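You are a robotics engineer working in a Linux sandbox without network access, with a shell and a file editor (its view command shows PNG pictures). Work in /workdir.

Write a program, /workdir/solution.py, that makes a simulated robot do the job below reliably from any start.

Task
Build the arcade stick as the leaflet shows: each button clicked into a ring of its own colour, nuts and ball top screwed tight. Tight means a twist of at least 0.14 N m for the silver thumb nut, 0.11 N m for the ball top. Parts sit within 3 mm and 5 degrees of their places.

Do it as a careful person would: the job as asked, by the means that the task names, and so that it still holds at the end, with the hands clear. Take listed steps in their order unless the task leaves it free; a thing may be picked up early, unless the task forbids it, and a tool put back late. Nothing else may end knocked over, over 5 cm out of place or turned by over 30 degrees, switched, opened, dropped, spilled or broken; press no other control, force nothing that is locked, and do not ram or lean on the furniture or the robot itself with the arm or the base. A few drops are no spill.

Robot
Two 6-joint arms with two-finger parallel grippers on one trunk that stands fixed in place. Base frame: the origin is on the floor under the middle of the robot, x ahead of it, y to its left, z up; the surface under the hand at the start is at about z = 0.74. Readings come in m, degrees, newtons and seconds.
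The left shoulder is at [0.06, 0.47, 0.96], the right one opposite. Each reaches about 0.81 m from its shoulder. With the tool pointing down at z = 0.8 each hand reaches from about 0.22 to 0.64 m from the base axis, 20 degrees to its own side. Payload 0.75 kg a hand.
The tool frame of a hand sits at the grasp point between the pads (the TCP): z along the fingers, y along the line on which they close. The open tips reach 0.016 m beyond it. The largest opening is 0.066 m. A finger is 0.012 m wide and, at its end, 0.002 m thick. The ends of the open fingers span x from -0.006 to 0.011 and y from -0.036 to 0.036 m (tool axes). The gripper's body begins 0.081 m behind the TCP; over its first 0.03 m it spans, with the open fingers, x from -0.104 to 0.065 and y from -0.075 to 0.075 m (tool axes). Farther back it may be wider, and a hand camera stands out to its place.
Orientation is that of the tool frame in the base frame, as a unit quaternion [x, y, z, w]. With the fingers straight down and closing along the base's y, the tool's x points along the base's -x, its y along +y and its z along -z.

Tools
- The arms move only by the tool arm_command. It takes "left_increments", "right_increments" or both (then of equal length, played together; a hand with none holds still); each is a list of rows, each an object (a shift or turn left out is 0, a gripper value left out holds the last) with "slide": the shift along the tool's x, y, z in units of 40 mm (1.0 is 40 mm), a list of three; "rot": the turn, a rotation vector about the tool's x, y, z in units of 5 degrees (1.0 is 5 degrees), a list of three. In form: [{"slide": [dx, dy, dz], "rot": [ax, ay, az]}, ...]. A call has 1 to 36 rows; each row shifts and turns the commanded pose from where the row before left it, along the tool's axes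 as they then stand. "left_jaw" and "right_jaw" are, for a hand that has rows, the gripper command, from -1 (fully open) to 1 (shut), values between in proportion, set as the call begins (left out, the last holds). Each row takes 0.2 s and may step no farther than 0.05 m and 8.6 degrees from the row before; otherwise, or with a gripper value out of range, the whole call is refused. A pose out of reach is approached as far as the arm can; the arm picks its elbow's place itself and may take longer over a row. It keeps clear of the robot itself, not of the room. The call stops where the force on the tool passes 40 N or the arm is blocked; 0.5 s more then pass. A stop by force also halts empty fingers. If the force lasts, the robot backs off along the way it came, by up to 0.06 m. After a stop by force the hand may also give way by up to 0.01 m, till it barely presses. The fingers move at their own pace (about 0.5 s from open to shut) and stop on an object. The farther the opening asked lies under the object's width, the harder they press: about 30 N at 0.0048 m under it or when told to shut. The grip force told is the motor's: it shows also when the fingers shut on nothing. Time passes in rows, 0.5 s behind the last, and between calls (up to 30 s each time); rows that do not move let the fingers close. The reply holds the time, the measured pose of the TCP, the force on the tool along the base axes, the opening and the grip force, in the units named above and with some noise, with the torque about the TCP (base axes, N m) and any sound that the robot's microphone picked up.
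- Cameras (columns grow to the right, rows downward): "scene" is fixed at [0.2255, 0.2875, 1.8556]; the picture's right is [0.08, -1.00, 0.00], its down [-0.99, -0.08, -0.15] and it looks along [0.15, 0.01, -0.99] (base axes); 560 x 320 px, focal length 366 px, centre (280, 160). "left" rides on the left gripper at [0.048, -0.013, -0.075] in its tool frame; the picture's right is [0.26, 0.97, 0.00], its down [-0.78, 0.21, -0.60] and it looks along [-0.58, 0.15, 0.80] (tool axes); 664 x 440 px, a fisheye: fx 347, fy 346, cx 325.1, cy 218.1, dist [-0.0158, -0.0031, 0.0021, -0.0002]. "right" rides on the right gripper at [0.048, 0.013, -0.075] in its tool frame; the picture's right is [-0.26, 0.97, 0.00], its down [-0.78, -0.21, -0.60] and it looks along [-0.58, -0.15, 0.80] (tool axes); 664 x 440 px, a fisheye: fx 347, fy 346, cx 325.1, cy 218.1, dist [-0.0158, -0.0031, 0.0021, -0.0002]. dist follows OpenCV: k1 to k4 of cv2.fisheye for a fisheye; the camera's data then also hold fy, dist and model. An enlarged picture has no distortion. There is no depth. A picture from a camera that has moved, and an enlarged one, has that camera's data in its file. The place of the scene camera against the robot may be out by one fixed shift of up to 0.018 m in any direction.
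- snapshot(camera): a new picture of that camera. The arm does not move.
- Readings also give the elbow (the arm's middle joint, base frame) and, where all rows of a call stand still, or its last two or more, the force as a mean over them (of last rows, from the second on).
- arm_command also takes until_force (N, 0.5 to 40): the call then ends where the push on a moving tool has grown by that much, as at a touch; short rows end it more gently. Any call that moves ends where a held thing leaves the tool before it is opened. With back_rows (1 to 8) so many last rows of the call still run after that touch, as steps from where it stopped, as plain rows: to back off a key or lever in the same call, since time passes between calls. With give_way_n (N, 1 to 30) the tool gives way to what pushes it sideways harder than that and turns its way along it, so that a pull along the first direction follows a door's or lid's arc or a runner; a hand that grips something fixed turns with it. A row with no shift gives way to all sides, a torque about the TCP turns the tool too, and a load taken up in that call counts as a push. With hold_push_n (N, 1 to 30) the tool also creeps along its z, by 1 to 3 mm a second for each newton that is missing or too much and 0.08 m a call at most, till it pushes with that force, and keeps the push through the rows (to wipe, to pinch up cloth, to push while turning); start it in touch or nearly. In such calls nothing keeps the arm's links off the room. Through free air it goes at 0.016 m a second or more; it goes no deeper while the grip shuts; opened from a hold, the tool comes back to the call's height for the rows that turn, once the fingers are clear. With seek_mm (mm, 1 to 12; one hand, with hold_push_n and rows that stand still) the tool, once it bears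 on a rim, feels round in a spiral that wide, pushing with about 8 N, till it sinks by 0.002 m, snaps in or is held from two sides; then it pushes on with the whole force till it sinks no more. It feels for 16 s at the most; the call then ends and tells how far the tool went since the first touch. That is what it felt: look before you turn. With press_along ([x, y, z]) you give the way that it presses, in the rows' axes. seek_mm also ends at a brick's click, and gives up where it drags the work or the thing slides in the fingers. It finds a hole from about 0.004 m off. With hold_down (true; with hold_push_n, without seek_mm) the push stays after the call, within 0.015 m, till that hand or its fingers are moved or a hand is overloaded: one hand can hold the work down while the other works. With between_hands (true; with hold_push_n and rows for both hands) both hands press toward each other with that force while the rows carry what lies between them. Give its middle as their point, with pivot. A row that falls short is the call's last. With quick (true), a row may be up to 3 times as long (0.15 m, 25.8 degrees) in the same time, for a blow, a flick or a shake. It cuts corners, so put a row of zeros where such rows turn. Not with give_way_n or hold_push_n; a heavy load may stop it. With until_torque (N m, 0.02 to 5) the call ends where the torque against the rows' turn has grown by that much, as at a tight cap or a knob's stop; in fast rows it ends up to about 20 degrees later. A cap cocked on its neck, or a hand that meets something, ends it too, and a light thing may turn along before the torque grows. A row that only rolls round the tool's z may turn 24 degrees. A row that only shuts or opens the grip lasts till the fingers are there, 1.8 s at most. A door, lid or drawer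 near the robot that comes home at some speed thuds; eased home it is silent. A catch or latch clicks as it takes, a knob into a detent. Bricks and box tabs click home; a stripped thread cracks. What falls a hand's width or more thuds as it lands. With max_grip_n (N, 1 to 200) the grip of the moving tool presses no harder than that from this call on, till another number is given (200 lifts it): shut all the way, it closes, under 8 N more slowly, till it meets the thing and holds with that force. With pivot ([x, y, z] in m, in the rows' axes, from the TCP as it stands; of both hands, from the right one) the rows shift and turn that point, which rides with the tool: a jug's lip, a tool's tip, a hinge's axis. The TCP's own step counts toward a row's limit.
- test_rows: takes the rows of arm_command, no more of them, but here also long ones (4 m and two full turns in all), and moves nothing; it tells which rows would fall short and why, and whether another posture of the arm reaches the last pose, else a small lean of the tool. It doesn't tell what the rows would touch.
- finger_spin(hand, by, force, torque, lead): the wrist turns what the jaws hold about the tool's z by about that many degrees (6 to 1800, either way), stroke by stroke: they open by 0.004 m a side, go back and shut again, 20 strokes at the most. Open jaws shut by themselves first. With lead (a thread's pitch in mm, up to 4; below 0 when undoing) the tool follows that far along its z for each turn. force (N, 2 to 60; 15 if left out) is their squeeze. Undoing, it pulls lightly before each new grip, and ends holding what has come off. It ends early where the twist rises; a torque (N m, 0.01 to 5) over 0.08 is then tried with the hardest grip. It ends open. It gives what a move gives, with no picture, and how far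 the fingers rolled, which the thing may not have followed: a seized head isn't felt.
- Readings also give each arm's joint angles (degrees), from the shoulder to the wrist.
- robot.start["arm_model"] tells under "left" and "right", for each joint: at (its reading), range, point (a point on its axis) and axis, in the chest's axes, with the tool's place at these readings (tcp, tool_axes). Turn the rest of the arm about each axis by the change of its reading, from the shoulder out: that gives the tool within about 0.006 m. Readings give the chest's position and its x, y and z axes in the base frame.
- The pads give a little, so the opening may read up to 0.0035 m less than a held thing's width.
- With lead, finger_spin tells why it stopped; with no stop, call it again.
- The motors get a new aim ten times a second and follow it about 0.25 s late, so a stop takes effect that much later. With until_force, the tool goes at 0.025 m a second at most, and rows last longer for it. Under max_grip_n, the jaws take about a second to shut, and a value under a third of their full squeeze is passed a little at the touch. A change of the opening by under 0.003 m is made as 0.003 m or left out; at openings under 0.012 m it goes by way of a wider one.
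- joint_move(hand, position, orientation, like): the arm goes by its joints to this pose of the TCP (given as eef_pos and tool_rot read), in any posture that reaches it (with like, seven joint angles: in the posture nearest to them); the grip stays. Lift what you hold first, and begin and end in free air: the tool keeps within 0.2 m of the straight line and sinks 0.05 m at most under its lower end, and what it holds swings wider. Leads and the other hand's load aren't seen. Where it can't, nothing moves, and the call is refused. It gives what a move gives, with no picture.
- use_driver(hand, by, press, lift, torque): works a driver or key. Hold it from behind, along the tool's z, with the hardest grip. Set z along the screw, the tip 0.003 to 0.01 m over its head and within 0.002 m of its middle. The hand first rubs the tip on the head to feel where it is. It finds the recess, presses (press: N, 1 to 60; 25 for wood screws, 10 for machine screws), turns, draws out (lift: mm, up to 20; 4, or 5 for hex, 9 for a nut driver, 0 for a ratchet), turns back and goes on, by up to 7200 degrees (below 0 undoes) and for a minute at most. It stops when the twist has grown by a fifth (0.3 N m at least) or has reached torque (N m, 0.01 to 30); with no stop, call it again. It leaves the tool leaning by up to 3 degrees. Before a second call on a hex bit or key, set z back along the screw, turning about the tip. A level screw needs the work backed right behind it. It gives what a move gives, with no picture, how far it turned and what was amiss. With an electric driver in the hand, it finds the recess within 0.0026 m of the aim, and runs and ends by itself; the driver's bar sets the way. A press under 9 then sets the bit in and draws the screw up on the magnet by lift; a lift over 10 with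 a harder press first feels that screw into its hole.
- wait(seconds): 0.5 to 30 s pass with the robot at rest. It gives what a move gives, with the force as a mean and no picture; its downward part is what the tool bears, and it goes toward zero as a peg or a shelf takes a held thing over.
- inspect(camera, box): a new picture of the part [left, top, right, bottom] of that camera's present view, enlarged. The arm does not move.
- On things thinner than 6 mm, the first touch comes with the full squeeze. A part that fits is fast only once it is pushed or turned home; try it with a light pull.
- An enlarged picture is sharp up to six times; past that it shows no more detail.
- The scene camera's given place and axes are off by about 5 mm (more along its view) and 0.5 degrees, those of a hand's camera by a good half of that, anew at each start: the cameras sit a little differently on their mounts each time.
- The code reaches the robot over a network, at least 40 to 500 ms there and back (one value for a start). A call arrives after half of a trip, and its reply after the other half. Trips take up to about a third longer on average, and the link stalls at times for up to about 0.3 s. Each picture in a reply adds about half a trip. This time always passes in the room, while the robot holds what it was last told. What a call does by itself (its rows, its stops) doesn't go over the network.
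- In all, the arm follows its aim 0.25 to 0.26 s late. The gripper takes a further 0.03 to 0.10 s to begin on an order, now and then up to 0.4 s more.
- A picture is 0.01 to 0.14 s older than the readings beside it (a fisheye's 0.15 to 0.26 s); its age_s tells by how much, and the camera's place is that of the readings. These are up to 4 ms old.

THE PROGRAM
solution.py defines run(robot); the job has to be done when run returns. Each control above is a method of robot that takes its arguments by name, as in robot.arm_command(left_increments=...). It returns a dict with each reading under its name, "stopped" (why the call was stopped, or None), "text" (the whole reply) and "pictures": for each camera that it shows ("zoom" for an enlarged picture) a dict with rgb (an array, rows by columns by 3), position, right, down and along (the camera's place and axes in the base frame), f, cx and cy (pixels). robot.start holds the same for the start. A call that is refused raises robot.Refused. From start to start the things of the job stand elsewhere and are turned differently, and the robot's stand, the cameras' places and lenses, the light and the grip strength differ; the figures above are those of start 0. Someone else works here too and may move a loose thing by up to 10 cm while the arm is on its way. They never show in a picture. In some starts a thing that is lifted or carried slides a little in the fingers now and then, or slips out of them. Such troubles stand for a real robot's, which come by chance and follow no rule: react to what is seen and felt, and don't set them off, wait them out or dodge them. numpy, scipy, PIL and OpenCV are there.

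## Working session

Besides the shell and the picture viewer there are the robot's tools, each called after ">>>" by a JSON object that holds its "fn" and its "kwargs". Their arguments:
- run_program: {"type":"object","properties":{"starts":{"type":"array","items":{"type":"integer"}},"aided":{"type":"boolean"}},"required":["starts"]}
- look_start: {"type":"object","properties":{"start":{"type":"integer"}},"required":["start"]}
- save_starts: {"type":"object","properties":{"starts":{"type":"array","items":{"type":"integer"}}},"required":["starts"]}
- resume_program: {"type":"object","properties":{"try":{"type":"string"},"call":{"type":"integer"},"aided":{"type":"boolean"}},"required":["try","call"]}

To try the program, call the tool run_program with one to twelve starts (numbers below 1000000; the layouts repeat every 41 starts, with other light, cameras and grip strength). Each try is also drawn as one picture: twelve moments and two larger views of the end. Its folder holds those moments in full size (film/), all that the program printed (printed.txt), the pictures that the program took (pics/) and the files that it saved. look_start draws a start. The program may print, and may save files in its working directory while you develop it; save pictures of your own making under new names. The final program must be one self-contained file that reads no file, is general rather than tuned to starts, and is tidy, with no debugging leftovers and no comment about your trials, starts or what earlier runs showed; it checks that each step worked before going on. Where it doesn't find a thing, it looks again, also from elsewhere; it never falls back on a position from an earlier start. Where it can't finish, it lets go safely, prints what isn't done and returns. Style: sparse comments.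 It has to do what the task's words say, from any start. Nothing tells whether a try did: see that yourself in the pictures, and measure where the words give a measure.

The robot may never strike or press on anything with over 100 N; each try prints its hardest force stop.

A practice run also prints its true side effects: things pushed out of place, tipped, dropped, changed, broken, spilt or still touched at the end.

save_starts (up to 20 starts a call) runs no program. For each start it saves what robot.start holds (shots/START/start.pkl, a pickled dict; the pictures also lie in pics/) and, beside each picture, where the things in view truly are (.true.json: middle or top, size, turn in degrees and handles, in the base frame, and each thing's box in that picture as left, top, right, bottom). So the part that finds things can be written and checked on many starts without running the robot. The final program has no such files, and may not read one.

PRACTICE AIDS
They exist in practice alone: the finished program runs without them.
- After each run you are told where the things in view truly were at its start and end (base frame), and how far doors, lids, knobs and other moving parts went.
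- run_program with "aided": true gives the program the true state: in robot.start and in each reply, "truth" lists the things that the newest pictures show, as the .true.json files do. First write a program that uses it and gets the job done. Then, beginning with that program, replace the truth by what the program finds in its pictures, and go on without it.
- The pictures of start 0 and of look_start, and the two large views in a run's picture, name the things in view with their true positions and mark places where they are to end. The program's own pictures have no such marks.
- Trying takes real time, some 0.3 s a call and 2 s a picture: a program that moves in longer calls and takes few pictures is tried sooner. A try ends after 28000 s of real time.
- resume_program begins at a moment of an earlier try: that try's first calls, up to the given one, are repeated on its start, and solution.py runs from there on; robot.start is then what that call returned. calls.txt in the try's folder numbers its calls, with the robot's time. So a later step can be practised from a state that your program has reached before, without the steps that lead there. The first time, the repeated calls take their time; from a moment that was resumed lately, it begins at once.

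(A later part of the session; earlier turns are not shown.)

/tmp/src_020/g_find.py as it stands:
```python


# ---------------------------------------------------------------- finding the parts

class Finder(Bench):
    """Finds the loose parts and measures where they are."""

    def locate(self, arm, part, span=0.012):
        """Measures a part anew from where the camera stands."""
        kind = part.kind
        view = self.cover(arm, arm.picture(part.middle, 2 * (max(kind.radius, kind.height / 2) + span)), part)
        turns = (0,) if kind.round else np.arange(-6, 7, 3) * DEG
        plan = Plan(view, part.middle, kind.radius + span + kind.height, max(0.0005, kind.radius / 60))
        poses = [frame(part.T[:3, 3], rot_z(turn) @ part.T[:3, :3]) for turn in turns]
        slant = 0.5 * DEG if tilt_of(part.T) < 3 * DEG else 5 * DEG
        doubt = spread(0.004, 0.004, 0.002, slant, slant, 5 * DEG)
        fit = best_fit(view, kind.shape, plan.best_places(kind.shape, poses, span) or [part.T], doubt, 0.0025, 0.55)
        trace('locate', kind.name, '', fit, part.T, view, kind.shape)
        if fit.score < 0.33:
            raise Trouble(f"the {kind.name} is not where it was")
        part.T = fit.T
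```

```bash
cd /workdir; cat src/f_bench.py
```

```text
# ---------------------------------------------------------------- the bench

class Part:
    """A part as last seen; once it is built in, `seat` is its place in the case's axes."""

    def __init__(self, kind, T, colour=None):
        self.kind, self.T, self.colour, self.seat = kind, T, colour, None

    @property
    def middle(self):
        return apply(self.T, self.kind.height / 2 * UP)


class Terrain:
    """Heights over the bench, with every solid grown sideways by a margin."""

    CELL, CORNER, SIZE = 0.002, np.array([-0.2, -1.1]), (650, 1100)

    def __init__(self, solids, ground, margin):
        heights = np.full(self.SIZE, ground, np.float32)
        for corners in sorted(solids, key=lambda corners: corners[:, 2].max()):
            outline = cv2.convexHull(self.cells(corners)[:, ::-1].copy())
            cv2.fillConvexPoly(heights, outline, max(ground, float(corners[:, 2].max())))
        span = 2 * round(margin / self.CELL) + 1
        self.heights = cv2.dilate(heights, cv2.getStructuringElement(cv2.MORPH_ELLIPSE, (span, span)))

    @classmethod
    def cells(cls, points):
        return np.round((points[..., :2] - cls.CORNER) / cls.CELL).astype(np.int32)

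    @classmethod
    def index(cls, points):
        return tuple(np.moveaxis(np.clip(cls.cells(points), 0, np.array(cls.SIZE) - 1), -1, 0))

    def clearance(self, points):
        return float((points[:, 2] - self.heights[self.index(points)]).min())


class Bench:
    """Both arms, their calibration, the things around them, and safe ways between those."""

    TABLE, MAT = 0.745, 0.008
    # The side wall, the back wall and the leaflet's stand, in the case's axes.
    KEEP_OUT = [grid((-1, 1), (0.625, 1.5), [1]), grid((0.59, 1), (-1.5, 1.5), [1])] + [
        grid((0.23 + 0.6 * z, 0.6), (-0.3, 0.14), [z + 0.025]) for z in np.arange(0, 0.3, 0.025)]

    def __init__(self, robot):
        self.robot = robot
        self.arms = [Arm(robot, hand) for hand in HANDS]
        self.calibration = Calibration(arm.geometry for arm in self.arms)
        self.case = self.site = None
        self.parts = []

    @property
    def ground(self):
        return self.case.T[2, 3] - 0.002 if self.case else self.TABLE

    @property
    def lid(self):
        """The panel, once it lies on the case."""
        return next((part for part in self.parts if part.kind is PANEL and part.seat is not None), None)

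    def loose(self, kind=None, colour=None):
        held = [arm.held for arm in self.arms]
        return [part for part in self.parts if part.seat is None and part not in held
                and kind in (None, part.kind) and colour in (None, part.colour)]

    def things(self, without=None):
        held = [arm.held for arm in self.arms]
        things = [(part.kind.shape, part.T) for part in self.parts if part is not without and part not in held]
        return things + ([(CASE, self.case.T)] if self.case and without is not self.case else [])

    def terrain(self, margin, without=None, ground=None, trunk=0.152):
        solids = [apply(T, solid.corners) for shape, T in self.things(without) for solid in shape.solids]
        solids += [apply(self.site, corners) for corners in self.KEEP_OUT] if self.case else []
        return Terrain(solids + [grid((-0.2, trunk), (-0.55, 0.55), [1.2])], ground or self.ground, margin)

    def travel(self, arm, T, opening=None, headroom=0.012):
        """Up as far as needed, across, and down to T."""
        for other in self.arms:
            if other is not arm and not other.parked and T is not None:
                self.travel(other, None)
        home = frame([0.275, arm.chain.shoulder[1] * (0.95 if arm.hand == "left" else 0.8), 1.0], DOWN)
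        goal, start = home if T is None else arm.within_reach(T), arm.T
        opening = None if arm.held else opening
        body, terrain = arm.body(opening or 0), self.terrain(headroom, trunk=0.115)
        if norm(gap(goal, start)[:2]) > 0.03:
            tallest = LEVER.height if self.loose(LEVER) and not arm.held else BALL.height
            terrain.heights = np.maximum(terrain.heights, self.ground + tallest)
        floor = min(start[2, 3], goal[2, 3]) if self.case else 1.0
        for via, height in itertools.product(([], [home]), floor + np.arange(0, 0.3, 0.012)):
            poses = [arm.within_reach(lifted(P, max(0.0, height - P[2, 3]))) for P in (start, *via, goal)]
            if any(arm.geometry.joints(P) is None for P in poses[1:]):
                continue
            if arm.geometry.joints(poses[0]) is None:
                poses = poses[1:]
            across = arm.way(poses[1:], 0.012, 6 * DEG, arm.joints(poses[0])) or [arm.joints(poses[0])]
            if all(terrain.clearance(apply(arm.geometry.tool(q), body)) > headroom for q in across):
                break
        else:
            raise Trouble("no free way")
        ends = [P for P, near in ((poses[0], start), (poses[-1], goal)) if norm(gap(P, near)) > 0.001]
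        poses = [P for P in poses if any(P is end for end in ends) or not (P is poses[0] or P is poses[-1])] + [goal]
        heavy = arm.load > 0.15
        stride, turn = (0.02, 8 * DEG) if heavy else (0.03, 14 * DEG) if arm.held else (0.05, 18 * DEG)
        if not arm.follow(arm.way(poses, stride, turn), 1, opening=opening, quick=not heavy):
            raise Trouble(f"the {arm.hand} arm was stopped on its way: {arm.stopped}")
        arm.parked = T is None

    def viewpoints(self, arm, point, distance):
        """Poses from which the camera sees a point between the fingers, with the sight line's lean and the joints."""
        sight = DOWN @ unit([-0.45, -0.12 * arm.chain.side, 0.88])
        terrain, body = self.terrain(0.04), hand_points(arm.OPEN)[::3]
        outward = unit((point - arm.chain.shoulder) * [1, 1, 0])
        leans = [(0, 0)] + list(itertools.product((15, 30, 45, 60), (0, -45, 45, -100, 100, 180)))
        for (lean, side), turn in itertools.product(np.array(leans) * DEG, np.arange(0, 360, 20) * DEG):
            along = np.sin(lean) * rot_z(side) @ outward - np.cos(lean) * UP
            R = swing(-UP, along) @ rot_z(turn) @ swing(sight, -UP) @ DOWN
            T = frame(point - along * distance / np.cos(lean) ** 0.7 - R @ arm.geometry.mount[:3, 3], R)
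            if R[2, 2] < -0.6 and T[0, 3] > 0.22 and arm.chain.side * T[1, 3] < 0.1:
                q = arm.geometry.joints(T, spare=0.015)
                if q is not None and abs(q[3]) < 55 * DEG and terrain.clearance(apply(T, body)) > 0.04:
                    yield T, lean, q

    def look_at(self, arm, point, distance):
        """Takes the camera to a near view of a point from well above."""
        options = list(self.viewpoints(arm, point, distance))
        if options:
            self.travel(arm, min(options, key=lambda o: 4 * o[1] + np.abs(o[2] - arm.q).max())[0], arm.OPEN)
        return bool(options)

    def nearer_arm(self, point):
        return min(self.arms, key=lambda arm: norm(point - arm.chain.shoulder))

    def cover(self, arm, view, without=None):
        """Brings a view up to date with the calibration and with what may hide a thing in it."""
        tool = arm.geometry.tool(*view.posture)
        view.T, view.blockers = tool @ arm.geometry.mount, [(fingers(arm.width, 0.7), tool)] + self.things(without)
        if arm.held and arm.held is not without:
            view.blockers.append((arm.held.kind.shape, tool @ arm.grip))
        return view

    @staticmethod
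    def seek(view, shape, guess, span, turns=(0,), grain=0.002):
        """The best fit of a shape within `span` of a guess."""
        extent = np.abs(shape.samples[:, :2]).max()
        plan = Plan(view, guess[:3, 3] + UP * shape.samples[:, 2].mean(), span + 1.3 * extent, grain)
        poses = [frame(guess[:3, 3], rot_z(turn) @ guess[:3, :3]) for turn in turns]
        doubt = spread(0.02, 0.02, 0.015, 4 * DEG, 4 * DEG, 6 * DEG)
        return best_fit(view, shape, plan.best_places(shape, poses, span) or [guess], doubt, 4 * grain, 0.6, 20)

    def sight(self, arm, view):
        """Fits the case in a view and improves the calibration by it."""
        self.cover(arm, view, self.case)
        doubt = self.calibration.doubt(arm.geometry, view.posture, self.case.T[:3, 3], self.case)
        span = 3 * np.sqrt(np.trace(doubt[:3, :3])) + 0.2 * np.sqrt(doubt[5, 5])
        if span > 0.015:
            fit = self.seek(view, CASE, self.case.T, min(span + 0.01, 0.08), np.arange(-9, 10, 3) * DEG)
        else:
            fit = best_fit(view, CASE, [self.case.T], 4 * doubt, max(span / 2, 0.002), 0.6)
        trace('sight', arm.hand, 'span %.0f' % (span * 1e3), fit, self.case.T, view, CASE)
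        good = fit.score > 0.42 and fit.count > 200
        if good:
            self.calibration.add(arm.geometry, view, fit, self.case)
            self.site = self.case.T
            beside = apply(fit.T, grid((-0.125, -0.11, 0.11), np.linspace(-0.13, 0.13, 9), [0]))
            arm.mat_tints += list(tint(view.sample(view.project(beside[view.sees(beside)]), 2)))
        return good

    def track_case(self, arm, view, T=None, doubt=None, span=0.015):
        """Where a view shows the case, given where it is expected, and the doubt that is left."""
        T = self.case.T if T is None else T
        doubt = spread(1.5 * MM, 1.5 * MM, 1.2 * MM, 0.2 * DEG, 0.2 * DEG, 0.4 * DEG) if doubt is None else doubt
        shape = LID if self.lid else CASE
        fit = best_fit(self.cover(arm, view, self.lid or self.case), shape, [T], doubt, 0.004, 0.55)
        if fit.count > 60 and fit.score < 0.42:
            turns = np.arange(-4, 4.1, 2 * min(1, 0.015 / span)) * DEG * span / 0.015
            fit = max(fit, self.seek(view, shape, T, span, turns), key=lambda fit: fit.score)
        trace('track', arm.hand, '', fit, T, view, shape)
        if fit.count > 150 and fit.score < 0.3:
            raise Trouble("the case is not where it was")
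        if fit.count < 60 or fit.score < 0.42:
            return T, doubt
        self.case.T = frame([*fit.T[:2, 3], self.case.T[2, 3]], rot_z(yaw_of(fit.T)))
        for part in self.parts:
            part.T = part.T if part.seat is None else self.case.T @ part.seat
        return fit.T, np.linalg.inv(np.linalg.inv(doubt) + fit.information) + 2 * Calibration.FLOOR

    def sight_fingers(self, arm):
        view = arm.picture()
        fit = fit_shape(view, fingers(arm.width), arm.T, spread(*[4 * MM] * 3, *[0.3 * DEG] * 3), 0.005)
        trace('fingers', arm.hand, '', fit, arm.T)
        if fit.score > 0.6:
            self.calibration.add(arm.geometry, view, fit)
        return self.cover(arm, view)

    def find_case(self):
        arm = self.arms[0]
        for y, height in ((0.22, 0.42), (0.1, 0.36), (0.33, 0.36), (0.0, 0.42)):
            middle = np.array([0.44, y, self.TABLE])
            self.look_at(arm, middle, height)
            view = self.sight_fingers(arm)
            rough = self.seek(view, CASE, frame(middle), 0.25, np.arange(-12, 13, 4) * DEG, 0.003)
            trace('rough', '', '', rough, frame(middle), view, CASE)
            view = self.cover(arm, arm.picture(rough.T[:3, 3], 0.36))
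            fit = self.seek(view, CASE, rough.T, 0.02, np.arange(-4, 5, 2) * DEG)
            trace('case', '', '', fit, frame(middle), view, CASE)
            if fit.score > 0.5 and fit.count > 250:
                level = frame([*fit.T[:2, 3], self.TABLE], rot_z(yaw_of(fit.T)))
                self.case = Landmark(level, spread(0.05, 0.05, 0.01, 0.05 * DEG, 0.05 * DEG, 10 * DEG))
                self.calibration.add(arm.geometry, view, fit, self.case)
                self.site = self.case.T
                return
        raise Trouble("the case was not found")

    def calibrate(self, arm):
        """Looks at the case from the poses that tell the most about the arm's errors."""
        sighted, tried = 0, []
        for _ in range(14):
            middle = self.case.T[:3, 3] + 0.02 * UP
            options = [o for distance in (0.26, 0.31, 0.36) for o in self.viewpoints(arm, middle, distance)
                       if all(np.abs(o[2] - q).max() > 12 * DEG for q in tried)]

            def worth(option):
                doubt = self.calibration.doubt(arm.geometry, (option[2], 0.0), middle, self.case)
                news = np.linalg.slogdet(doubt)[1] if sighted else 0.0
                return news - 3 * option[1] - 0.3 * np.abs(option[2] - arm.q).max() + 3 * abs(option[0][1, 0])

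            if not options:
                break
            T, _, q = max(options, key=worth)
            tried.append(q)
            self.travel(arm, T, arm.OPEN)
            if sighted < 2:
                self.sight_fingers(arm)
            sighted += self.sight(arm, arm.picture(middle, 0.3))
            if sighted == 7:
                break
        if sighted < 4:
            raise Trouble(f"the {arm.hand} arm could not be calibrated")
```

```bash
cd /workdir; cat src/g_find.py
```

```text
# ---------------------------------------------------------------- finding the parts

def grown(mask, cells):
    return ndimage.binary_dilation(mask, iterations=cells)


def oddities(tints, seen):
    """Where neither the mat nor the table shows."""
    red, blue = np.moveaxis(tints, -1, 0)
    odd = ((red > 0.105) | (red < -0.22) | (blue > 0.17)) & seen
    return ndimage.binary_fill_holes(odd | ndimage.binary_closing(odd, iterations=2))


class Finder(Bench):
    """Finds the loose parts, keeps their list up to date, and maps the heights of the bare mat and table."""

    def __init__(self, robot):
        super().__init__(robot)
        self.levels = np.full(Terrain.SIZE, np.nan, np.float32)
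        self.strangers = []

    def missing(self):
        return [kind for kind, count in COUNTS.items() if sum(part.kind is kind for part in self.parts) < count]

    def on_bench(self, points):
        x, y, _ = np.moveaxis(apply(inv(self.site), points), -1, 0)
        return (x > -0.2) & (x < np.where((y > -0.31) & (y < 0.15), 0.228, 0.37)) & (np.abs(y) < 0.6)

    def on_case(self, point):
        return bool(np.all(np.abs(apply(inv(self.case.T), point)[:2]) < (0.08, 0.13)))

    def level_at(self, spot):
        """The height of the bare ground that is nearest to a spot."""
        for radius in np.arange(0.01, 0.08, 0.004):
            levels = self.levels[Terrain.index(spot + radius * ring(24))]
            if np.isfinite(levels).sum() > 12:
                return np.nanmedian(levels)
        return self.ground

    def notice(self, arm, sure=None):
        """Takes a picture, forgets parts that are gone from it and adds those that are new; the view."""
        view = self.cover(arm, arm.picture())
        loose = [part for part in self.loose() if part.kind is not PANEL]
        view.blockers = [(fingers(arm.width, 1.5), arm.T), (CASE_BLOCK, self.case.T), (EASEL, self.site)] + [
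            (part.kind.shape, part.T) for part in self.parts if part not in loose]
        height = view.eye[2] - self.ground
        plan = Plan(view, view.eye - UP * (height - 0.008), 1.2 * height, 0.0015)
        seen = plan.seen & self.on_bench(plan.points) & (unit(view.eye - plan.points)[..., 2] > 0.62)
        tints = arm.tints(plan.rgb)
        odd = oddities(tints, seen)
        self.map_ground(plan, seen, odd, tints[..., 1] < -0.14)
        known = np.zeros_like(odd)
        for part in loose:
            patch = plan.silhouette(part.kind.shape, part.T)
            faded = patch.sum() > 40 and seen[patch].mean() > 0.6 and odd[patch & seen].mean() < 0.35
            if faded and part is not sure and self.measure(arm, part, span=0.006).score < part.kind.passing:
                trace('gone', part.kind.name, part.middle)
                self.parts.remove(part)
            else:
                known |= patch
        self.sort_out(arm, plan, seen, odd & ~grown(known, 3))
        return view

    def map_ground(self, plan, seen, odd, table):
        light = np.clip(40 * np.log(plan.rgb.sum(-1) + 24), 0, 255).astype(np.uint8)
        busy = grown(odd | (light < cv2.medianBlur(light, 15) - 12), 1)[seen]
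        level, eye = self.ground - self.MAT * table[seen], plan.view.eye
        rays = plan.points[seen] - eye
        self.levels[Terrain.index(eye + rays * ((level - eye[2]) / rays[:, 2])[:, None])] = np.where(busy, np.nan, level)

    def vacate(self, part):
        """Maps the ground that a part and its shadow have covered."""
        level, reach = self.level_at(part.middle), np.arange(-1, 1, 0.02) * (part.kind.radius + 0.02)
        if apply(part.T, part.kind.corners)[:, 2].min() < level + 0.006:
            cells = Terrain.index(part.middle + grid(reach, reach, [0]))
            self.levels[cells] = np.nan_to_num(self.levels[cells], nan=level)

    def sort_out(self, arm, plan, seen, odd):
        """Goes through the patches that no known part accounts for, the thickest first."""
        for _ in range(30):
            depth = ndimage.distance_transform_edt(odd) * plan.grain
            girth, peak = depth.max(), np.unravel_index(depth.argmax(), depth.shape)
            if girth < 0.0055:
                return
            cores = ndimage.label(depth > 0.7 * girth)[0]
            core = cores == cores[peak]
            patch = (ndimage.distance_transform_edt(~core) * plan.grain < girth) & odd
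            spot, odd = plan.points[core].mean(0), odd & ~grown(patch, 2)
            colour = colour_name(arm.tints(plan.rgb[patch]))
            dark = plan.rgb[patch].mean() < 0.5 * np.median(plan.rgb[grown(patch, 8) & ~patch].mean(-1))
            kinds = [kind for kind in COUNTS if (colour in kind.colours or colour is None and kind in (BOARD, SLEEVE))
                     and 0.62 < girth / kind.girth < 1.65 and not (kind is NUT and dark)
                     and sum(part.kind is kind and part.seat is not None for part in self.parts) < COUNTS[kind]
                     and (kind is not PANEL or PANEL in self.missing())]
            hidden = 1 - seen[grown(patch, 2) & ~patch].mean()
            if PANEL in self.missing() and not colour and not dark and girth > 0.012 and hidden > 0.1:
                kinds = [PANEL]
            tries = sum(norm(spot - other) < 0.01 for other in self.strangers)
            if not kinds or hidden > (0.9 if PANEL in kinds else 0.35) or tries > (hidden < 0.15) * 2:
                continue
            ground = np.r_[spot[:2], self.level_at(spot)]
            part = self.find_panel(arm, plan.view, ground) if PANEL in kinds else self.identify(arm, kinds, ground)
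            trace('patch', ground.round(3), 'girth %.1f' % (girth * 1e3), colour, 'dark' * int(dark), 'hidden %.2f' % hidden, '->', part and part.kind.name)
            if part:
                self.register(part)
                odd &= ~grown(plan.silhouette(part.kind.shape, part.T), 3)
            else:
                self.strangers.append(spot)

    def register(self, part):
        """Adds a part to the list, in place of what it shows to be out of date."""
        kind = part.kind
        for other in self.loose():
            offset = apply(inv(part.T), other.middle)[:2]
            same = other.kind is kind and (COUNTS[kind] == 1 or norm(other.middle - part.middle) < 1.5 * kind.girth)
            if same or not kind.round and np.all(np.abs(offset) < kind.corners[:, :2].max(0)):
                self.parts.remove(other)
        self.parts.append(part)

    def find_panel(self, arm, view, spot):
        guess = frame([*spot[:2], self.ground + 0.02])
        fit = self.seek(self.cover(arm, view), PANEL.shape, guess, 0.15, np.arange(0, 360, 5) * DEG, 0.003)
        trace('panel', '', '', fit, guess, view, PANEL.shape)
        if fit.score > 0.28 and fit.count > 300:
            fit = self.measure(arm, Part(PANEL, fit.T), 2 * DEG)
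            if fit.score > 0.45 and fit.count > 300:
                return Part(PANEL, frame(fit.T[:3, 3], rot_z(yaw_of(fit.T))) if tilt_of(fit.T) < 3 * DEG else fit.T)

    def identify(self, arm, kinds, spot, span=0.014):
        """The part that a closer look at a spot shows, if it is of one of the kinds."""
        extent = max(max(kind.radius, kind.height / 2) for kind in kinds)
        view = self.cover(arm, arm.picture(spot + 0.01 * UP, 2 * (extent + span)))
        plan, best = Plan(view, spot + 0.01 * UP, 2 * extent + span, 0.001), (0.0, None)
        tints = arm.tints(plan.rgb)
        odd = oddities(tints, plan.seen)
        for tipped, kind in itertools.product((False, True), kinds):
            if tipped and (best[0] > 0.17 or not kind.tilts):
                continue
            fit = self.fit_resting(view, kind, spot, span, tipped)
            outline = plan.silhouette(kind.shape, fit.T)
            inside, beside = outline & plan.seen, grown(outline, 5) & ~grown(outline, 2) & plan.seen
            whole = fit.count > 0.6 * len(kind.shape.outline(apply(inv(fit.T), view.eye)))
            if not (whole and inside.any() and beside.any()) or tipped and kind.round and tilt_of(fit.T) < 11 * DEG:
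                continue
            filled = 0.55 if self.on_case(spot) else odd[inside].mean() - odd[beside].mean()
            merit = fit.score - kind.passing - 0.04 * tipped - 0.5 * max(0.0, 0.55 - filled)
            colour = colour_name(tints[inside])
            trace('  ident', kind.name, 'tilt %.0f filled %.2f merit %.2f %s' % (tilt_of(fit.T) / DEG, filled, merit, colour), fit, frame(spot, fit.T[:3, :3]), view, kind.shape)
            if merit > best[0] and colour in kind.colours:
                best = merit, Part(kind, fit.T, colour)
        return best[1]

    def fit_resting(self, view, kind, spot, span, tipped):
        """The best fit of a part that stands, or else lies, within `span` of a spot."""
        span += 0.4 * kind.reach
        plan = Plan(view, spot + 0.01 * UP, span + 1.3 * max(kind.radius, kind.height), kind.shape.pitch * 0.7 * MM)
        if tipped:
            headings = np.arange(0, 360, 15 if kind.round else 8) * DEG
            groups = [[kind.resting(spot, rot_z(heading) @ rot([tilt * DEG, 0, 0]))
                       for heading in headings[:1 if tilt == 180 else None]] for tilt in kind.tilts]
        else:
            spins = [0] if kind.round else np.arange(0, 360 / len(kind.turns), 5) * DEG
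            levels = [spot[2]] if self.on_case(spot) else self.ground + np.array([0, -self.MAT, *kind.stands])
            groups = [[kind.resting(np.r_[spot[:2], level], rot_z(spin)) for spin in spins] for level in levels]
        starts = [T for poses in groups for T in plan.best_places(kind.shape, poses, span) or poses[:1]]
        slant = (10 if tipped else 0.5) * DEG
        return best_fit(view, kind.shape, starts, spread(0.005, 0.005, 0.004, slant, slant, 10 * DEG), 0.003, 0.55, 3)

    def survey(self, enough, near, distance):
        """Looks over the bench from a point outward, till it has seen enough."""
        spots = apply(self.site, grid(np.arange(-0.18, 0.36, 0.04), np.arange(-0.56, 0.57, 0.04), [0]))
        spots, self.strangers = spots[self.on_bench(spots)], []
        while not enough():
            spots = spots[self.terrain(0.002).heights[Terrain.index(spots)] < self.ground + 0.02]
            if not len(spots):
                break
            apart = np.linalg.norm(spots[:, None] - spots, axis=-1)
            x, y, _ = np.abs(apply(inv(self.site), spots)).T
            worth = (apart < 0.35 * distance) @ np.where((x < 0.2) & (y < 0.46), 1, 0.15)
            best = np.argmax(np.log(worth) - np.linalg.norm((spots - near)[:, :2], axis=1) / 0.2)
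            near, done = spots[best], apart[best] < 0.045
            arm = self.nearer_arm(near)
            if self.look_at(arm, near, distance):
                view = self.notice(arm)
                clear = np.mean([view.sees(spots + 0.035 * side) for side in ring(8)], 0) > 0.7
                done |= clear & view.sees(spots) & (unit(view.eye - spots)[:, 2] > 0.72)
            trace('survey', arm.hand, apply(inv(self.site), near).round(2), 'left', (~done).sum(), [k.name for k in self.missing()])
            spots = spots[~done]

    def search_case(self, kind, near):
        """Looks for a part that has fallen into the case or onto the panel."""
        level = PANEL_TOP if self.lid else FLOOR
        spots = apply(self.case.T, grid((-52, 0, 52), (-104, -52, 0, 52, 104), [level]) * MM)
        for spot in sorted(spots, key=lambda spot: norm(spot - near)):
            arm = self.nearer_arm(spot)
            part = self.look_at(arm, spot, 0.22) and self.identify(arm, [kind], spot, 0.036)
            if part and all(norm((other.middle - part.middle)[:2]) > 0.014 for other in self.parts
                            if other.kind.round or other.kind is kind):
                return self.register(part)

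    def measure(self, arm, part, slant=0.5 * DEG, span=0.012):
        """Fits a part anew from where the camera stands."""
        kind = part.kind
        view = self.cover(arm, arm.picture(part.middle, 2 * (max(kind.radius, kind.height / 2) + span)), part)
        turns = (0,) if kind.round else np.arange(-6, 7, 3) * DEG
        plan = Plan(view, part.middle, kind.radius + span + kind.height, kind.shape.pitch * 0.7 * MM)
        poses = [frame(part.T[:3, 3], rot_z(turn) @ part.T[:3, :3]) for turn in turns]
        slant = slant if tilt_of(part.T) < 3 * DEG else 5 * DEG
        doubt = spread(0.004, 0.004, 0.003, slant, slant, 5 * DEG)
        fit = best_fit(view, kind.shape, plan.best_places(kind.shape, poses, span) + [part.T], doubt, 0.0025, 0.55)
        trace('measure', kind.name, '', fit, part.T, view, kind.shape)
        return fit

    def confirm(self, arm, part):
        """Brings a part's place, and what lies round it, up to date from a hand that hovers over it."""
        fit = self.measure(arm, part)
        if fit.score < part.kind.passing:
            self.parts.remove(part)
            self.strangers = []
            self.notice(arm)
            raise Trouble(f"the {part.kind.name} is not where it was")
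        part.T = fit.T
        self.notice(arm, part)
        if part not in self.parts:
            raise Trouble(f"the {part.kind.name} shows in two places")
```

```bash
cd /workdir; cat src/h_handle.py
```

```text
# ---------------------------------------------------------------- taking and setting down

class Handler(Finder):
    """Takes parts up, hands them on over the mat where one arm cannot do the whole way, and seats them."""

    def __init__(self, robot):
        super().__init__(robot)
        self.shunned = np.zeros(3)

    def easiest(self, arm, kind, pose, tool, width, leeways, rise=0.0, give=0.0):
        """Of the turns in which a part looks alike, the one that suits a tool's frame best: cost, pose and opening.
        The fingers may reach by `give` under the ground."""
        poses, floor = kind.alike(pose), min(self.ground, apply(pose, kind.corners)[:, 2].min()) - 0.001 - give
        tools = poses @ tool
        above = tools + frame(rise * UP) - np.eye(4)
        spare = np.min([arm.spare_reach(T) for T in (tools, above, backed(tools, 0.02))], 0)
        outward = unit((pose[:3, 3] - arm.chain.shoulder) * [1, 1, 0])
        lean, roll = np.arccos(np.clip([-tools[:, 2, 2], -tools[:, :3, 0] @ outward], -1, 1))
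        costs = lean / (12 * DEG) + np.maximum(0.03 - spare, 0) / 0.012 + (roll / (130 * DEG)) ** 4
        costs += (tools[:, :3, 1] @ self.shunned) ** 2 * (not rise)
        lowest = tools[:, 2, 3] + (tools[:, 2, :3] @ hand_points(width + 0.007).T).min(1)
        costs[(spare < 0.005) | (lean > 60 * DEG) | (lowest < floor)] = np.inf
        best = np.inf, None, None
        for k in np.argsort(costs):
            for penalty, play, terrain in leeways:
                if costs[k] + penalty >= best[0]:
                    break
                opening = min(width + 2 * play, arm.OPEN)
                body = hand_points(opening)
                if all(terrain.clearance(apply(T, body)) > 0 for T in (tools[k], backed(tools[k], 0.025))):
                    q = arm.geometry.joints(tools[k], spare=0.005)
                    if q is not None and abs(q[3]) < 75 * DEG and abs(q[5]) < 165 * DEG:
                        cost = costs[k] + penalty + (4 if rise else 1) * max(arm.strain(q, kind.mass), 0)
                        best = min(best, (cost, poses[k], opening), key=lambda option: option[0])
                    break
        return best

    def leeways(self, part):
        """Ever tighter ways for the fingers round a part: the cost, the fingers' play, and the things to keep off."""
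        wide, narrow, bare = (self.terrain(margin, part, self.ground - 0.03) for margin in (0.006, 0.002, 0))
        return (0, 0.006, wide), (1, 0.006, narrow), (2, 0.0035, wide), (3, 0.0035, narrow), (10, 0.0025, bare)

    def costs(self, kind, choices, pose, leeways, rise=0.0, landing=False):
        """What each choice of an arm and a grasp would cost for a part in a pose."""
        costs, give = np.full(len(choices), np.inf), 0.006 * (landing and bool(kind.stands))
        for k, (arm, grasp) in enumerate(choices):
            if not rise or grasp in kind.grasps:
                tool = grasp.tip @ grasp.T if landing and tilt_of(pose) < 45 * DEG else grasp.T
                costs[k] = self.easiest(arm, kind, pose, tool, grasp.width, leeways, rise, give)[0] + grasp.drawback
        return costs

    def resting_places(self, part):
        """Free and even spots, for the part standing and, if it has fallen over, also lying."""
        kind, terrain, places = part.kind, self.terrain(0.014, part, self.ground - self.MAT), []
        spots = apply(self.site, grid(np.arange(-0.18, 0.2, 0.008), np.arange(-0.43, 0.43, 0.012), [0]))
        spots[:, 2] = self.levels[Terrain.index(spots)]
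        spots = spots[terrain.heights[Terrain.index(spots)] < spots[:, 2] + 0.003]
        standing = [rot_z(turn * DEG) for turn in range(0, 180, 180 if kind.round else 45)]
        lying = [rot_z(turn * DEG) @ rot_y(90 * DEG) for turn in range(0, 360, 45) if tilt_of(part.T) > 45 * DEG]
        for turns, (y, count) in itertools.product((standing, lying), ((0, 24), (0.4, 12), (-0.4, 12))):
            for R in turns:
                points = apply(kind.resting(np.zeros(3), R), kind.points[::3])
                margin, left = 0.007 * unit(points * [1, 1, 0] + 1e-9), spots
                for _ in range(-(-count // len(turns))):
                    left = left[np.argsort(np.linalg.norm(left[:, :2] - [0.3, y], axis=1))]
                    for k, spot in enumerate(left):
                        even = np.abs(self.levels[Terrain.index(spot + points + margin)] - spot[2]) < 0.002
                        if even.mean() > 0.95 and terrain.clearance(spot + points) > -0.003:
                            places.append(kind.resting(spot, R))
                            left = left[k:][np.linalg.norm(left[k:] - spot, axis=1) > 0.03]
                            break
        return places

    def next_move(self, part, goal, rise, fussy, drag):
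        """The arm, its grasp and the place for the first move on the easiest route to the goal; no place for a drag."""
        kind, leeways, relay = part.kind, self.leeways(part), 3.0
        for offered in (kind.grasps, kind.grasps + kind.makeshift):
            choices = list(itertools.product(self.arms, offered))
            start = self.costs(kind, choices, part.T, leeways)
            if start.min() < (3 if kind.round else 8) and tilt_of(part.T) < 25 * DEG:
                break
        end = fussy * self.costs(kind, choices, goal, leeways, rise)
        if kind is WEIGHT and np.isfinite(start).any() and (drag or not np.isfinite(start + end).any()):
            trace('route drag', (rotvec(choices[start.argmin()][1].T[:3, :3] @ DOWN) / DEG).round(), choices[start.argmin()][1].touch, part.T[:3, 3].round(3), start.min())
            return *choices[start.argmin()], None
        uneven = tilt_of(part.T) > 45 * DEG or bool(kind.stands)
        useful = np.isfinite(start) | np.isfinite(end) | uneven
        choices, start, end = list(itertools.compress(choices, useful)), start[useful], end[useful]
        places, arrive, rest = [goal], [end], np.zeros(1)
        if len(choices) and kind is not WEIGHT and not (start + end).min() < start.min() + end.min() + relay:
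            places += self.resting_places(part)
            arrive += [self.costs(kind, choices, place, leeways, landing=True) for place in places[1:]]
            leave = [end] + [self.costs(kind, choices, place, leeways) for place in places[1:]] if uneven else arrive
            moves = (np.array(leave)[:, None] + arrive).min(-1) + relay
            rest = np.r_[0, np.full(len(places) - 1, np.inf)]
            for _ in range(3):
                rest = np.minimum(rest, (moves + rest).min(1))
        total = start + np.array(arrive) + rest[:, None]
        if not np.isfinite(total).any():
            raise Trouble(f"the {kind.name} cannot be brought to its place")
        place, choice = np.unravel_index(total.argmin(), total.shape)
        trace('route', kind.name, choices[choice][0].hand, (rotvec(choices[choice][1].T[:3, :3] @ DOWN) / DEG).round(), part.T[:3, 3].round(3), places[place][:3, 3].round(3), 'relay %d' % len(places) * bool(place), total.min())
        return *choices[choice], places[place]

    def take(self, arm, part, grasp):
        """Takes hold of a part; False if a closer look shows that the grasp does not suit."""
        kind = part.kind
        for attempt in range(4):
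            _, pose, opening = self.easiest(arm, kind, part.T, grasp.T, grasp.width, self.leeways(part))
            if pose is None:
                return False
            tool = pose @ grasp.T
            top = part.middle[2] if kind is LEVER and attempt else apply(part.T, kind.corners)[:, 2].max()
            hover = arm.within_reach(backed(tool, (top + 0.034 - tool[2, 3]) / -tool[2, 2]))
            miss = gap(hover, arm.T)
            if attempt and norm(miss[:3]) < 0.012 and norm(miss[3:]) < 20 * DEG:
                break
            self.travel(arm, hover, arm.OPEN)
            self.confirm(arm, part)
        arm.go(hover, opening=opening)
        pads = frame(grasp.pad)
        arm.settle(backed(tool, 0.008) @ pads, pads, 0.0015, 0.003)
        arm.settle(tool @ pads, pads, 0.001, 0.0015)
        if kind is WASHER and pose[2, 3] < self.ground + 0.005:
            arm.press(lifted(tool, -0.001), 3)
        trace('grasp', gap(arm.T, tool), 'opening', opening, 'lift', arm.lift)
        if arm.T[2, 3] > tool[2, 3] + 0.0035 and kind.round:
            raise Trouble(f"something is in the fingers' way at the {kind.name}")
        arm.set_fingers(0.0)
        trace('width', arm.width)
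        if not -0.005 < arm.width - grasp.width < 0.002 + 0.003 * grasp.slanted:
            self.let_go(arm, opening)
            raise Trouble(f"the fingers missed the {kind.name}")
        arm.held, arm.grasp, arm.grip = part, grasp, inv(arm.T) @ pose
        arm.grip[1, 3] -= apply(arm.grip, grasp.touch)[1]
        self.vacate(part)
        return True

    def drag(self, arm):
        """Slides a heavy part over the mat toward the shoulder, round whatever is in the way, and lets it go."""
        body, path = arm.body(), [arm.T]
        roomy, tight = (self.terrain(margin, ground=self.ground - 0.03) for margin in (0.014, 0.005))

        def clashes(T, terrain):
            points = apply(T, body)
            return np.sum(points[:, 2] < terrain.heights[Terrain.index(points)])

        def cost(T):
            return max(norm((T[:3, 3] - arm.chain.shoulder)[:2]), 0.5) + 0.004 * np.sqrt(clashes(T, roomy))

        for _ in range(4):
            options = [path]
            for way in ring(48):
                ahead = path
                for _ in range(25):
                    T = nudged(ahead[-1], np.r_[0.01 * way, 0, 0, 0])
                    if clashes(T, tight) > clashes(ahead[-1], tight) or arm.spare_reach(T) < 0.003:
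                        break
                    ahead = ahead + [T]
                    options.append(ahead)
            path = min(options, key=lambda option: cost(option[-1]) + 0.001 * len(option))
        trace('drag', len(path), path[0][:3, 3].round(3), path[-1][:3, 3].round(3), cost(path[0]), cost(path[-1]))
        arm.follow([arm.joints(T) for T in path[1:]] or [arm.q], 2, push=2)
        trace('dragged', gap(arm.T, path[-1]), arm.width)
        self.let_go(arm, arm.grasp.width + 0.01)

    def hoist(self, arm):
        """Lifts the held part clear. Where the shoulder stalls under it, the elbow lifts and the wrist curls it in."""
        if arm.strain(arm.q, arm.load) < 0.3:
            return arm.go(arm.within_reach(lifted(arm.T, 0.022)), stride=0.006)
        body, before, trail = arm.body(), arm.q, [arm.q]
        arm.glide(before + (BEND - ELBOW) * min(before[2] - 20 * DEG, 16 * DEG) - SHOULDER * DEG, 6, push=0)
        for _ in range(16):
            q, points = arm.q, apply(arm.T, body)
            strain = arm.strain(q, arm.load)
            if strain < 0 or arm.empty:
                return
            trail.append(q)
            stalled, before = q[1] > before[1] - 0.6 * DEG, q
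            terrain = self.terrain(0.008, ground=min(points[:, 2].min() - 0.008, self.ground + 0.07))
            room = min(terrain.clearance(points), 0.008) - 0.001
            steps = [((ELBOW - BEND) * flex + BEND * curl) * DEG for flex in range(-4, 15, 2)
                     for curl in ((0, 4, 8, 12) if stalled else (0, 4))]
            steps = [step for step in steps if (q + step)[4] < 123 * DEG and (q + step)[2] > 17 * DEG
                     and terrain.clearance(apply(arm.geometry.tool(q + step, arm.load), body)) > room]
            step = min(steps, key=lambda step: arm.strain(q + step, arm.load), default=0)
            arm.glide(np.where(SHOULDER, q - (2.5 if strain < 1.1 else 0.5) * DEG, arm.aim + step), 4, push=0)
            trace('hoist', (arm.q / DEG)[[1, 2, 4]].round(1), arm.strain(arm.q, arm.load), arm.T[2, 3])
        if strain > 0.9:
            for q in trail[::-1]:
                arm.glide(q, 6, push=0)
            self.let_go(arm, arm.grasp.width + 0.01)
            raise Trouble("the shoulder cannot lift the load from there")

    def check_grip(self, arm, view):
        """Measures how the part sits between the fingers."""
        part, R = arm.held, block_diag(arm.T[:3, :3], arm.T[:3, :3])
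        if arm.empty:
            raise Trouble(f"the {part.kind.name} slipped out")
        del self.cover(arm, view, part).blockers[1:]
        doubt = R @ spread(0.002, 0.0005, 0.002, 1.5 * DEG, 4 * DEG, 1.5 * DEG) @ R.T
        fit = best_fit(view, part.kind.shape, [arm.T @ arm.grip], doubt, 0.003, 0.55)
        trace('grip', part.kind.name, '', fit, arm.T @ arm.grip, view, part.kind.shape)
        if fit.score > part.kind.passing and not arm.grasp.slanted:
            arm.grip = inv(arm.T) @ fit.T

    def let_go(self, arm, opening):
        """Opens the fingers a little, draws back till there is room, and opens them wide."""
        if arm.held:
            arm.held.T = arm.T @ arm.grip
        arm.held = None
        arm.relax()
        arm.set_fingers(opening)
        terrain, clear = self.terrain(0.004), arm.within_reach(backed(arm.T, 0.025))
        while terrain.clearance(apply(clear, hand_points(arm.OPEN))) < 0.008 and clear[2, 3] < arm.T[2, 3] + 0.1:
            clear = arm.within_reach(lifted(clear, 0.01))
        arm.go(arm.within_reach(backed(arm.T, 0.025)), clear, stride=0.012)
        arm.set_fingers(arm.OPEN)

    def carry(self, arm, place, rise, tip=np.eye(4)):
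        """Carries the held part to `rise` over a place; the place, turned to suit, and the opening for letting go."""
        part, leeways = arm.held, self.leeways(arm.held)
        for tool, allowance in itertools.product((inv(arm.grip), arm.grasp.T), (0, 0.002, 0.008)):
            raised = lifted(place, allowance)
            _, pose, opening = self.easiest(arm, part.kind, raised, tip @ tool, arm.grasp.width, leeways, rise, allowance)
            if pose is not None:
                self.travel(arm, arm.within_reach(lifted(pose @ tip, rise) @ inv(arm.grip)))
                return lifted(pose, -allowance), opening
        raise Trouble(f"the {part.kind.name} sits badly in the hand")

    def set_down(self, arm, place):
        part, tip = arm.held, arm.grasp.tip if tilt_of(place) < 45 * DEG else np.eye(4)
        pose, opening = self.carry(arm, place, 0.018, tip)
        self.check_grip(arm, arm.picture())
        touching = lifted(pose @ tip, np.ptp([apply(T, part.kind.corners)[:, 2].min() for T in (pose, pose @ tip)]))
        arm.settle(lifted(touching, 0.004 + 0.008 * arm.grasp.slanted), arm.grip, 0.003, 0.003)
        arm.press(touching @ inv(arm.grip), 2)
        self.let_go(arm, opening)
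        part.T = frame([*part.T[:2, 3], pose[2, 3]], pose[:3, :3])

    def put_away(self, arm):
        """Sets the held part down on a free spot, or else where it came from."""
        part, leeways = arm.held, self.leeways(arm.held)
        options = [(self.costs(part.kind, [(arm, arm.grasp)], place, leeways, landing=True)[0], place)
                   for place in self.resting_places(part)]
        self.set_down(arm, min(options + [(20, part.T)], key=lambda option: option[0])[1])

    def fetch(self, part, goal, rise, fussy=1.0):
        """Takes a part into the hand that can bring it to its goal."""
        before = np.inf
        for _ in range(9):
            away = min(norm((part.middle - arm.chain.shoulder)[:2]) for arm in self.arms)
            arm, grasp, place = self.next_move(part, goal, rise, fussy, 0.545 < away < before - 0.015)
            if not self.take(arm, part, grasp):
                continue
            if place is None:
                self.drag(arm)
                before = away
                continue
            self.hoist(arm)
            self.check_grip(arm, arm.picture())
            if place is goal:
                return arm
            self.set_down(arm, place)
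        raise Trouble(f"the {part.kind.name} did not get near its place")

    def offer(self, arm, seat, entry, pose):
        """Lowers the part to just over its guide, steered by what the camera sees of both; where it has to go."""
        case, doubt = self.case.T, None
        turn = inv(case @ seat)[:3, :3] @ pose[:3, :3]
        for height in (0.014, 0.006, None):
            view = arm.picture()
            self.check_grip(arm, view)
            case, doubt = self.track_case(arm, view, case, doubt)
            pose = case @ seat @ frame(R=turn)
            if height and (arm.T @ arm.grip)[2, 3] > pose[2, 3] + entry + height + 0.003:
                arm.go(lifted(pose, entry + height) @ inv(arm.grip), stride=0.012)
        if not arm.settle(lifted(pose, entry + 0.006), arm.grip, 0.004, 0.0035, arm.held.kind.reach):
            raise Trouble(f"the {arm.held.kind.name} could not be lined up")
        return pose

    def sink(self, arm, pose, level, free):
        """Lowers the part, down to a level by the shoulder alone, till it bears on something; its height then."""
        aim = None
        for _ in range(16):
            height = (arm.T @ arm.grip)[2, 3] - pose[2, 3]
            trace('   sink', gap(arm.T @ arm.grip, pose), arm.lift - free)
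            if arm.empty:
                raise Trouble(f"the {arm.held.kind.name} slipped out")
            if arm.pressed is not None and arm.lift - free > 4.5 or arm.stopped or height < -0.004:
                break
            if aim is None and height > level - 0.0025:
                arm.dip(height - level + 0.0035)
            else:
                aim = (height if aim is None else aim) - np.clip(height + 0.002, 0.003, 0.006)
                arm.follow(arm.way([lifted(pose, aim) @ inv(arm.grip)], 0.004, q=arm.pressed), 0, 0)
        return height

    def insert(self, arm, pose, entry, catch, home):
        """Taps round the likeliest spots till the part goes into its guide and sinks to less than `home` over `pose`."""
        spots = grid(*[np.arange(-4.5, 4.6, 0.3) * MM] * 2)
        apart, radius = np.linalg.norm(spots[:, None] - spots, axis=-1), np.linalg.norm(spots, axis=1)
        prior = np.exp(-0.5 * (radius / 0.0008) ** 2) + 0.03 * (radius < 0.003)
        belief, level, centre, free = prior, entry, np.zeros(2), arm.lift
        for _ in range(12):
            aim = centre + spots[np.argmax(1 / (1 + (apart / catch) ** 4) @ belief)]
            target = nudged(pose, np.r_[aim, 0, 0, 0, 0])
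            landing = aim + arm.line_up(lifted(target, level), arm.grip, 0.45 * catch, arm.held.kind.reach)
            trace('tap', aim * 1e3, landing * 1e3)
            height = self.sink(arm, target, level, free)
            if height < home:
                return target
            if height < level - 0.004:
                belief, centre, catch = prior, aim, 0.0008
            else:
                belief = belief * (1 - 0.9 / (1 + (np.linalg.norm(centre + spots - landing, axis=1) / catch) ** 4))
            level = height + 0.0005
            for _ in range(4):
                height = (arm.T @ arm.grip)[2, 3] - pose[2, 3]
                if height < level + 0.0015:
                    arm.rise(level + 0.004 - height)
        raise Trouble(f"the {arm.held.kind.name} did not go in")
```

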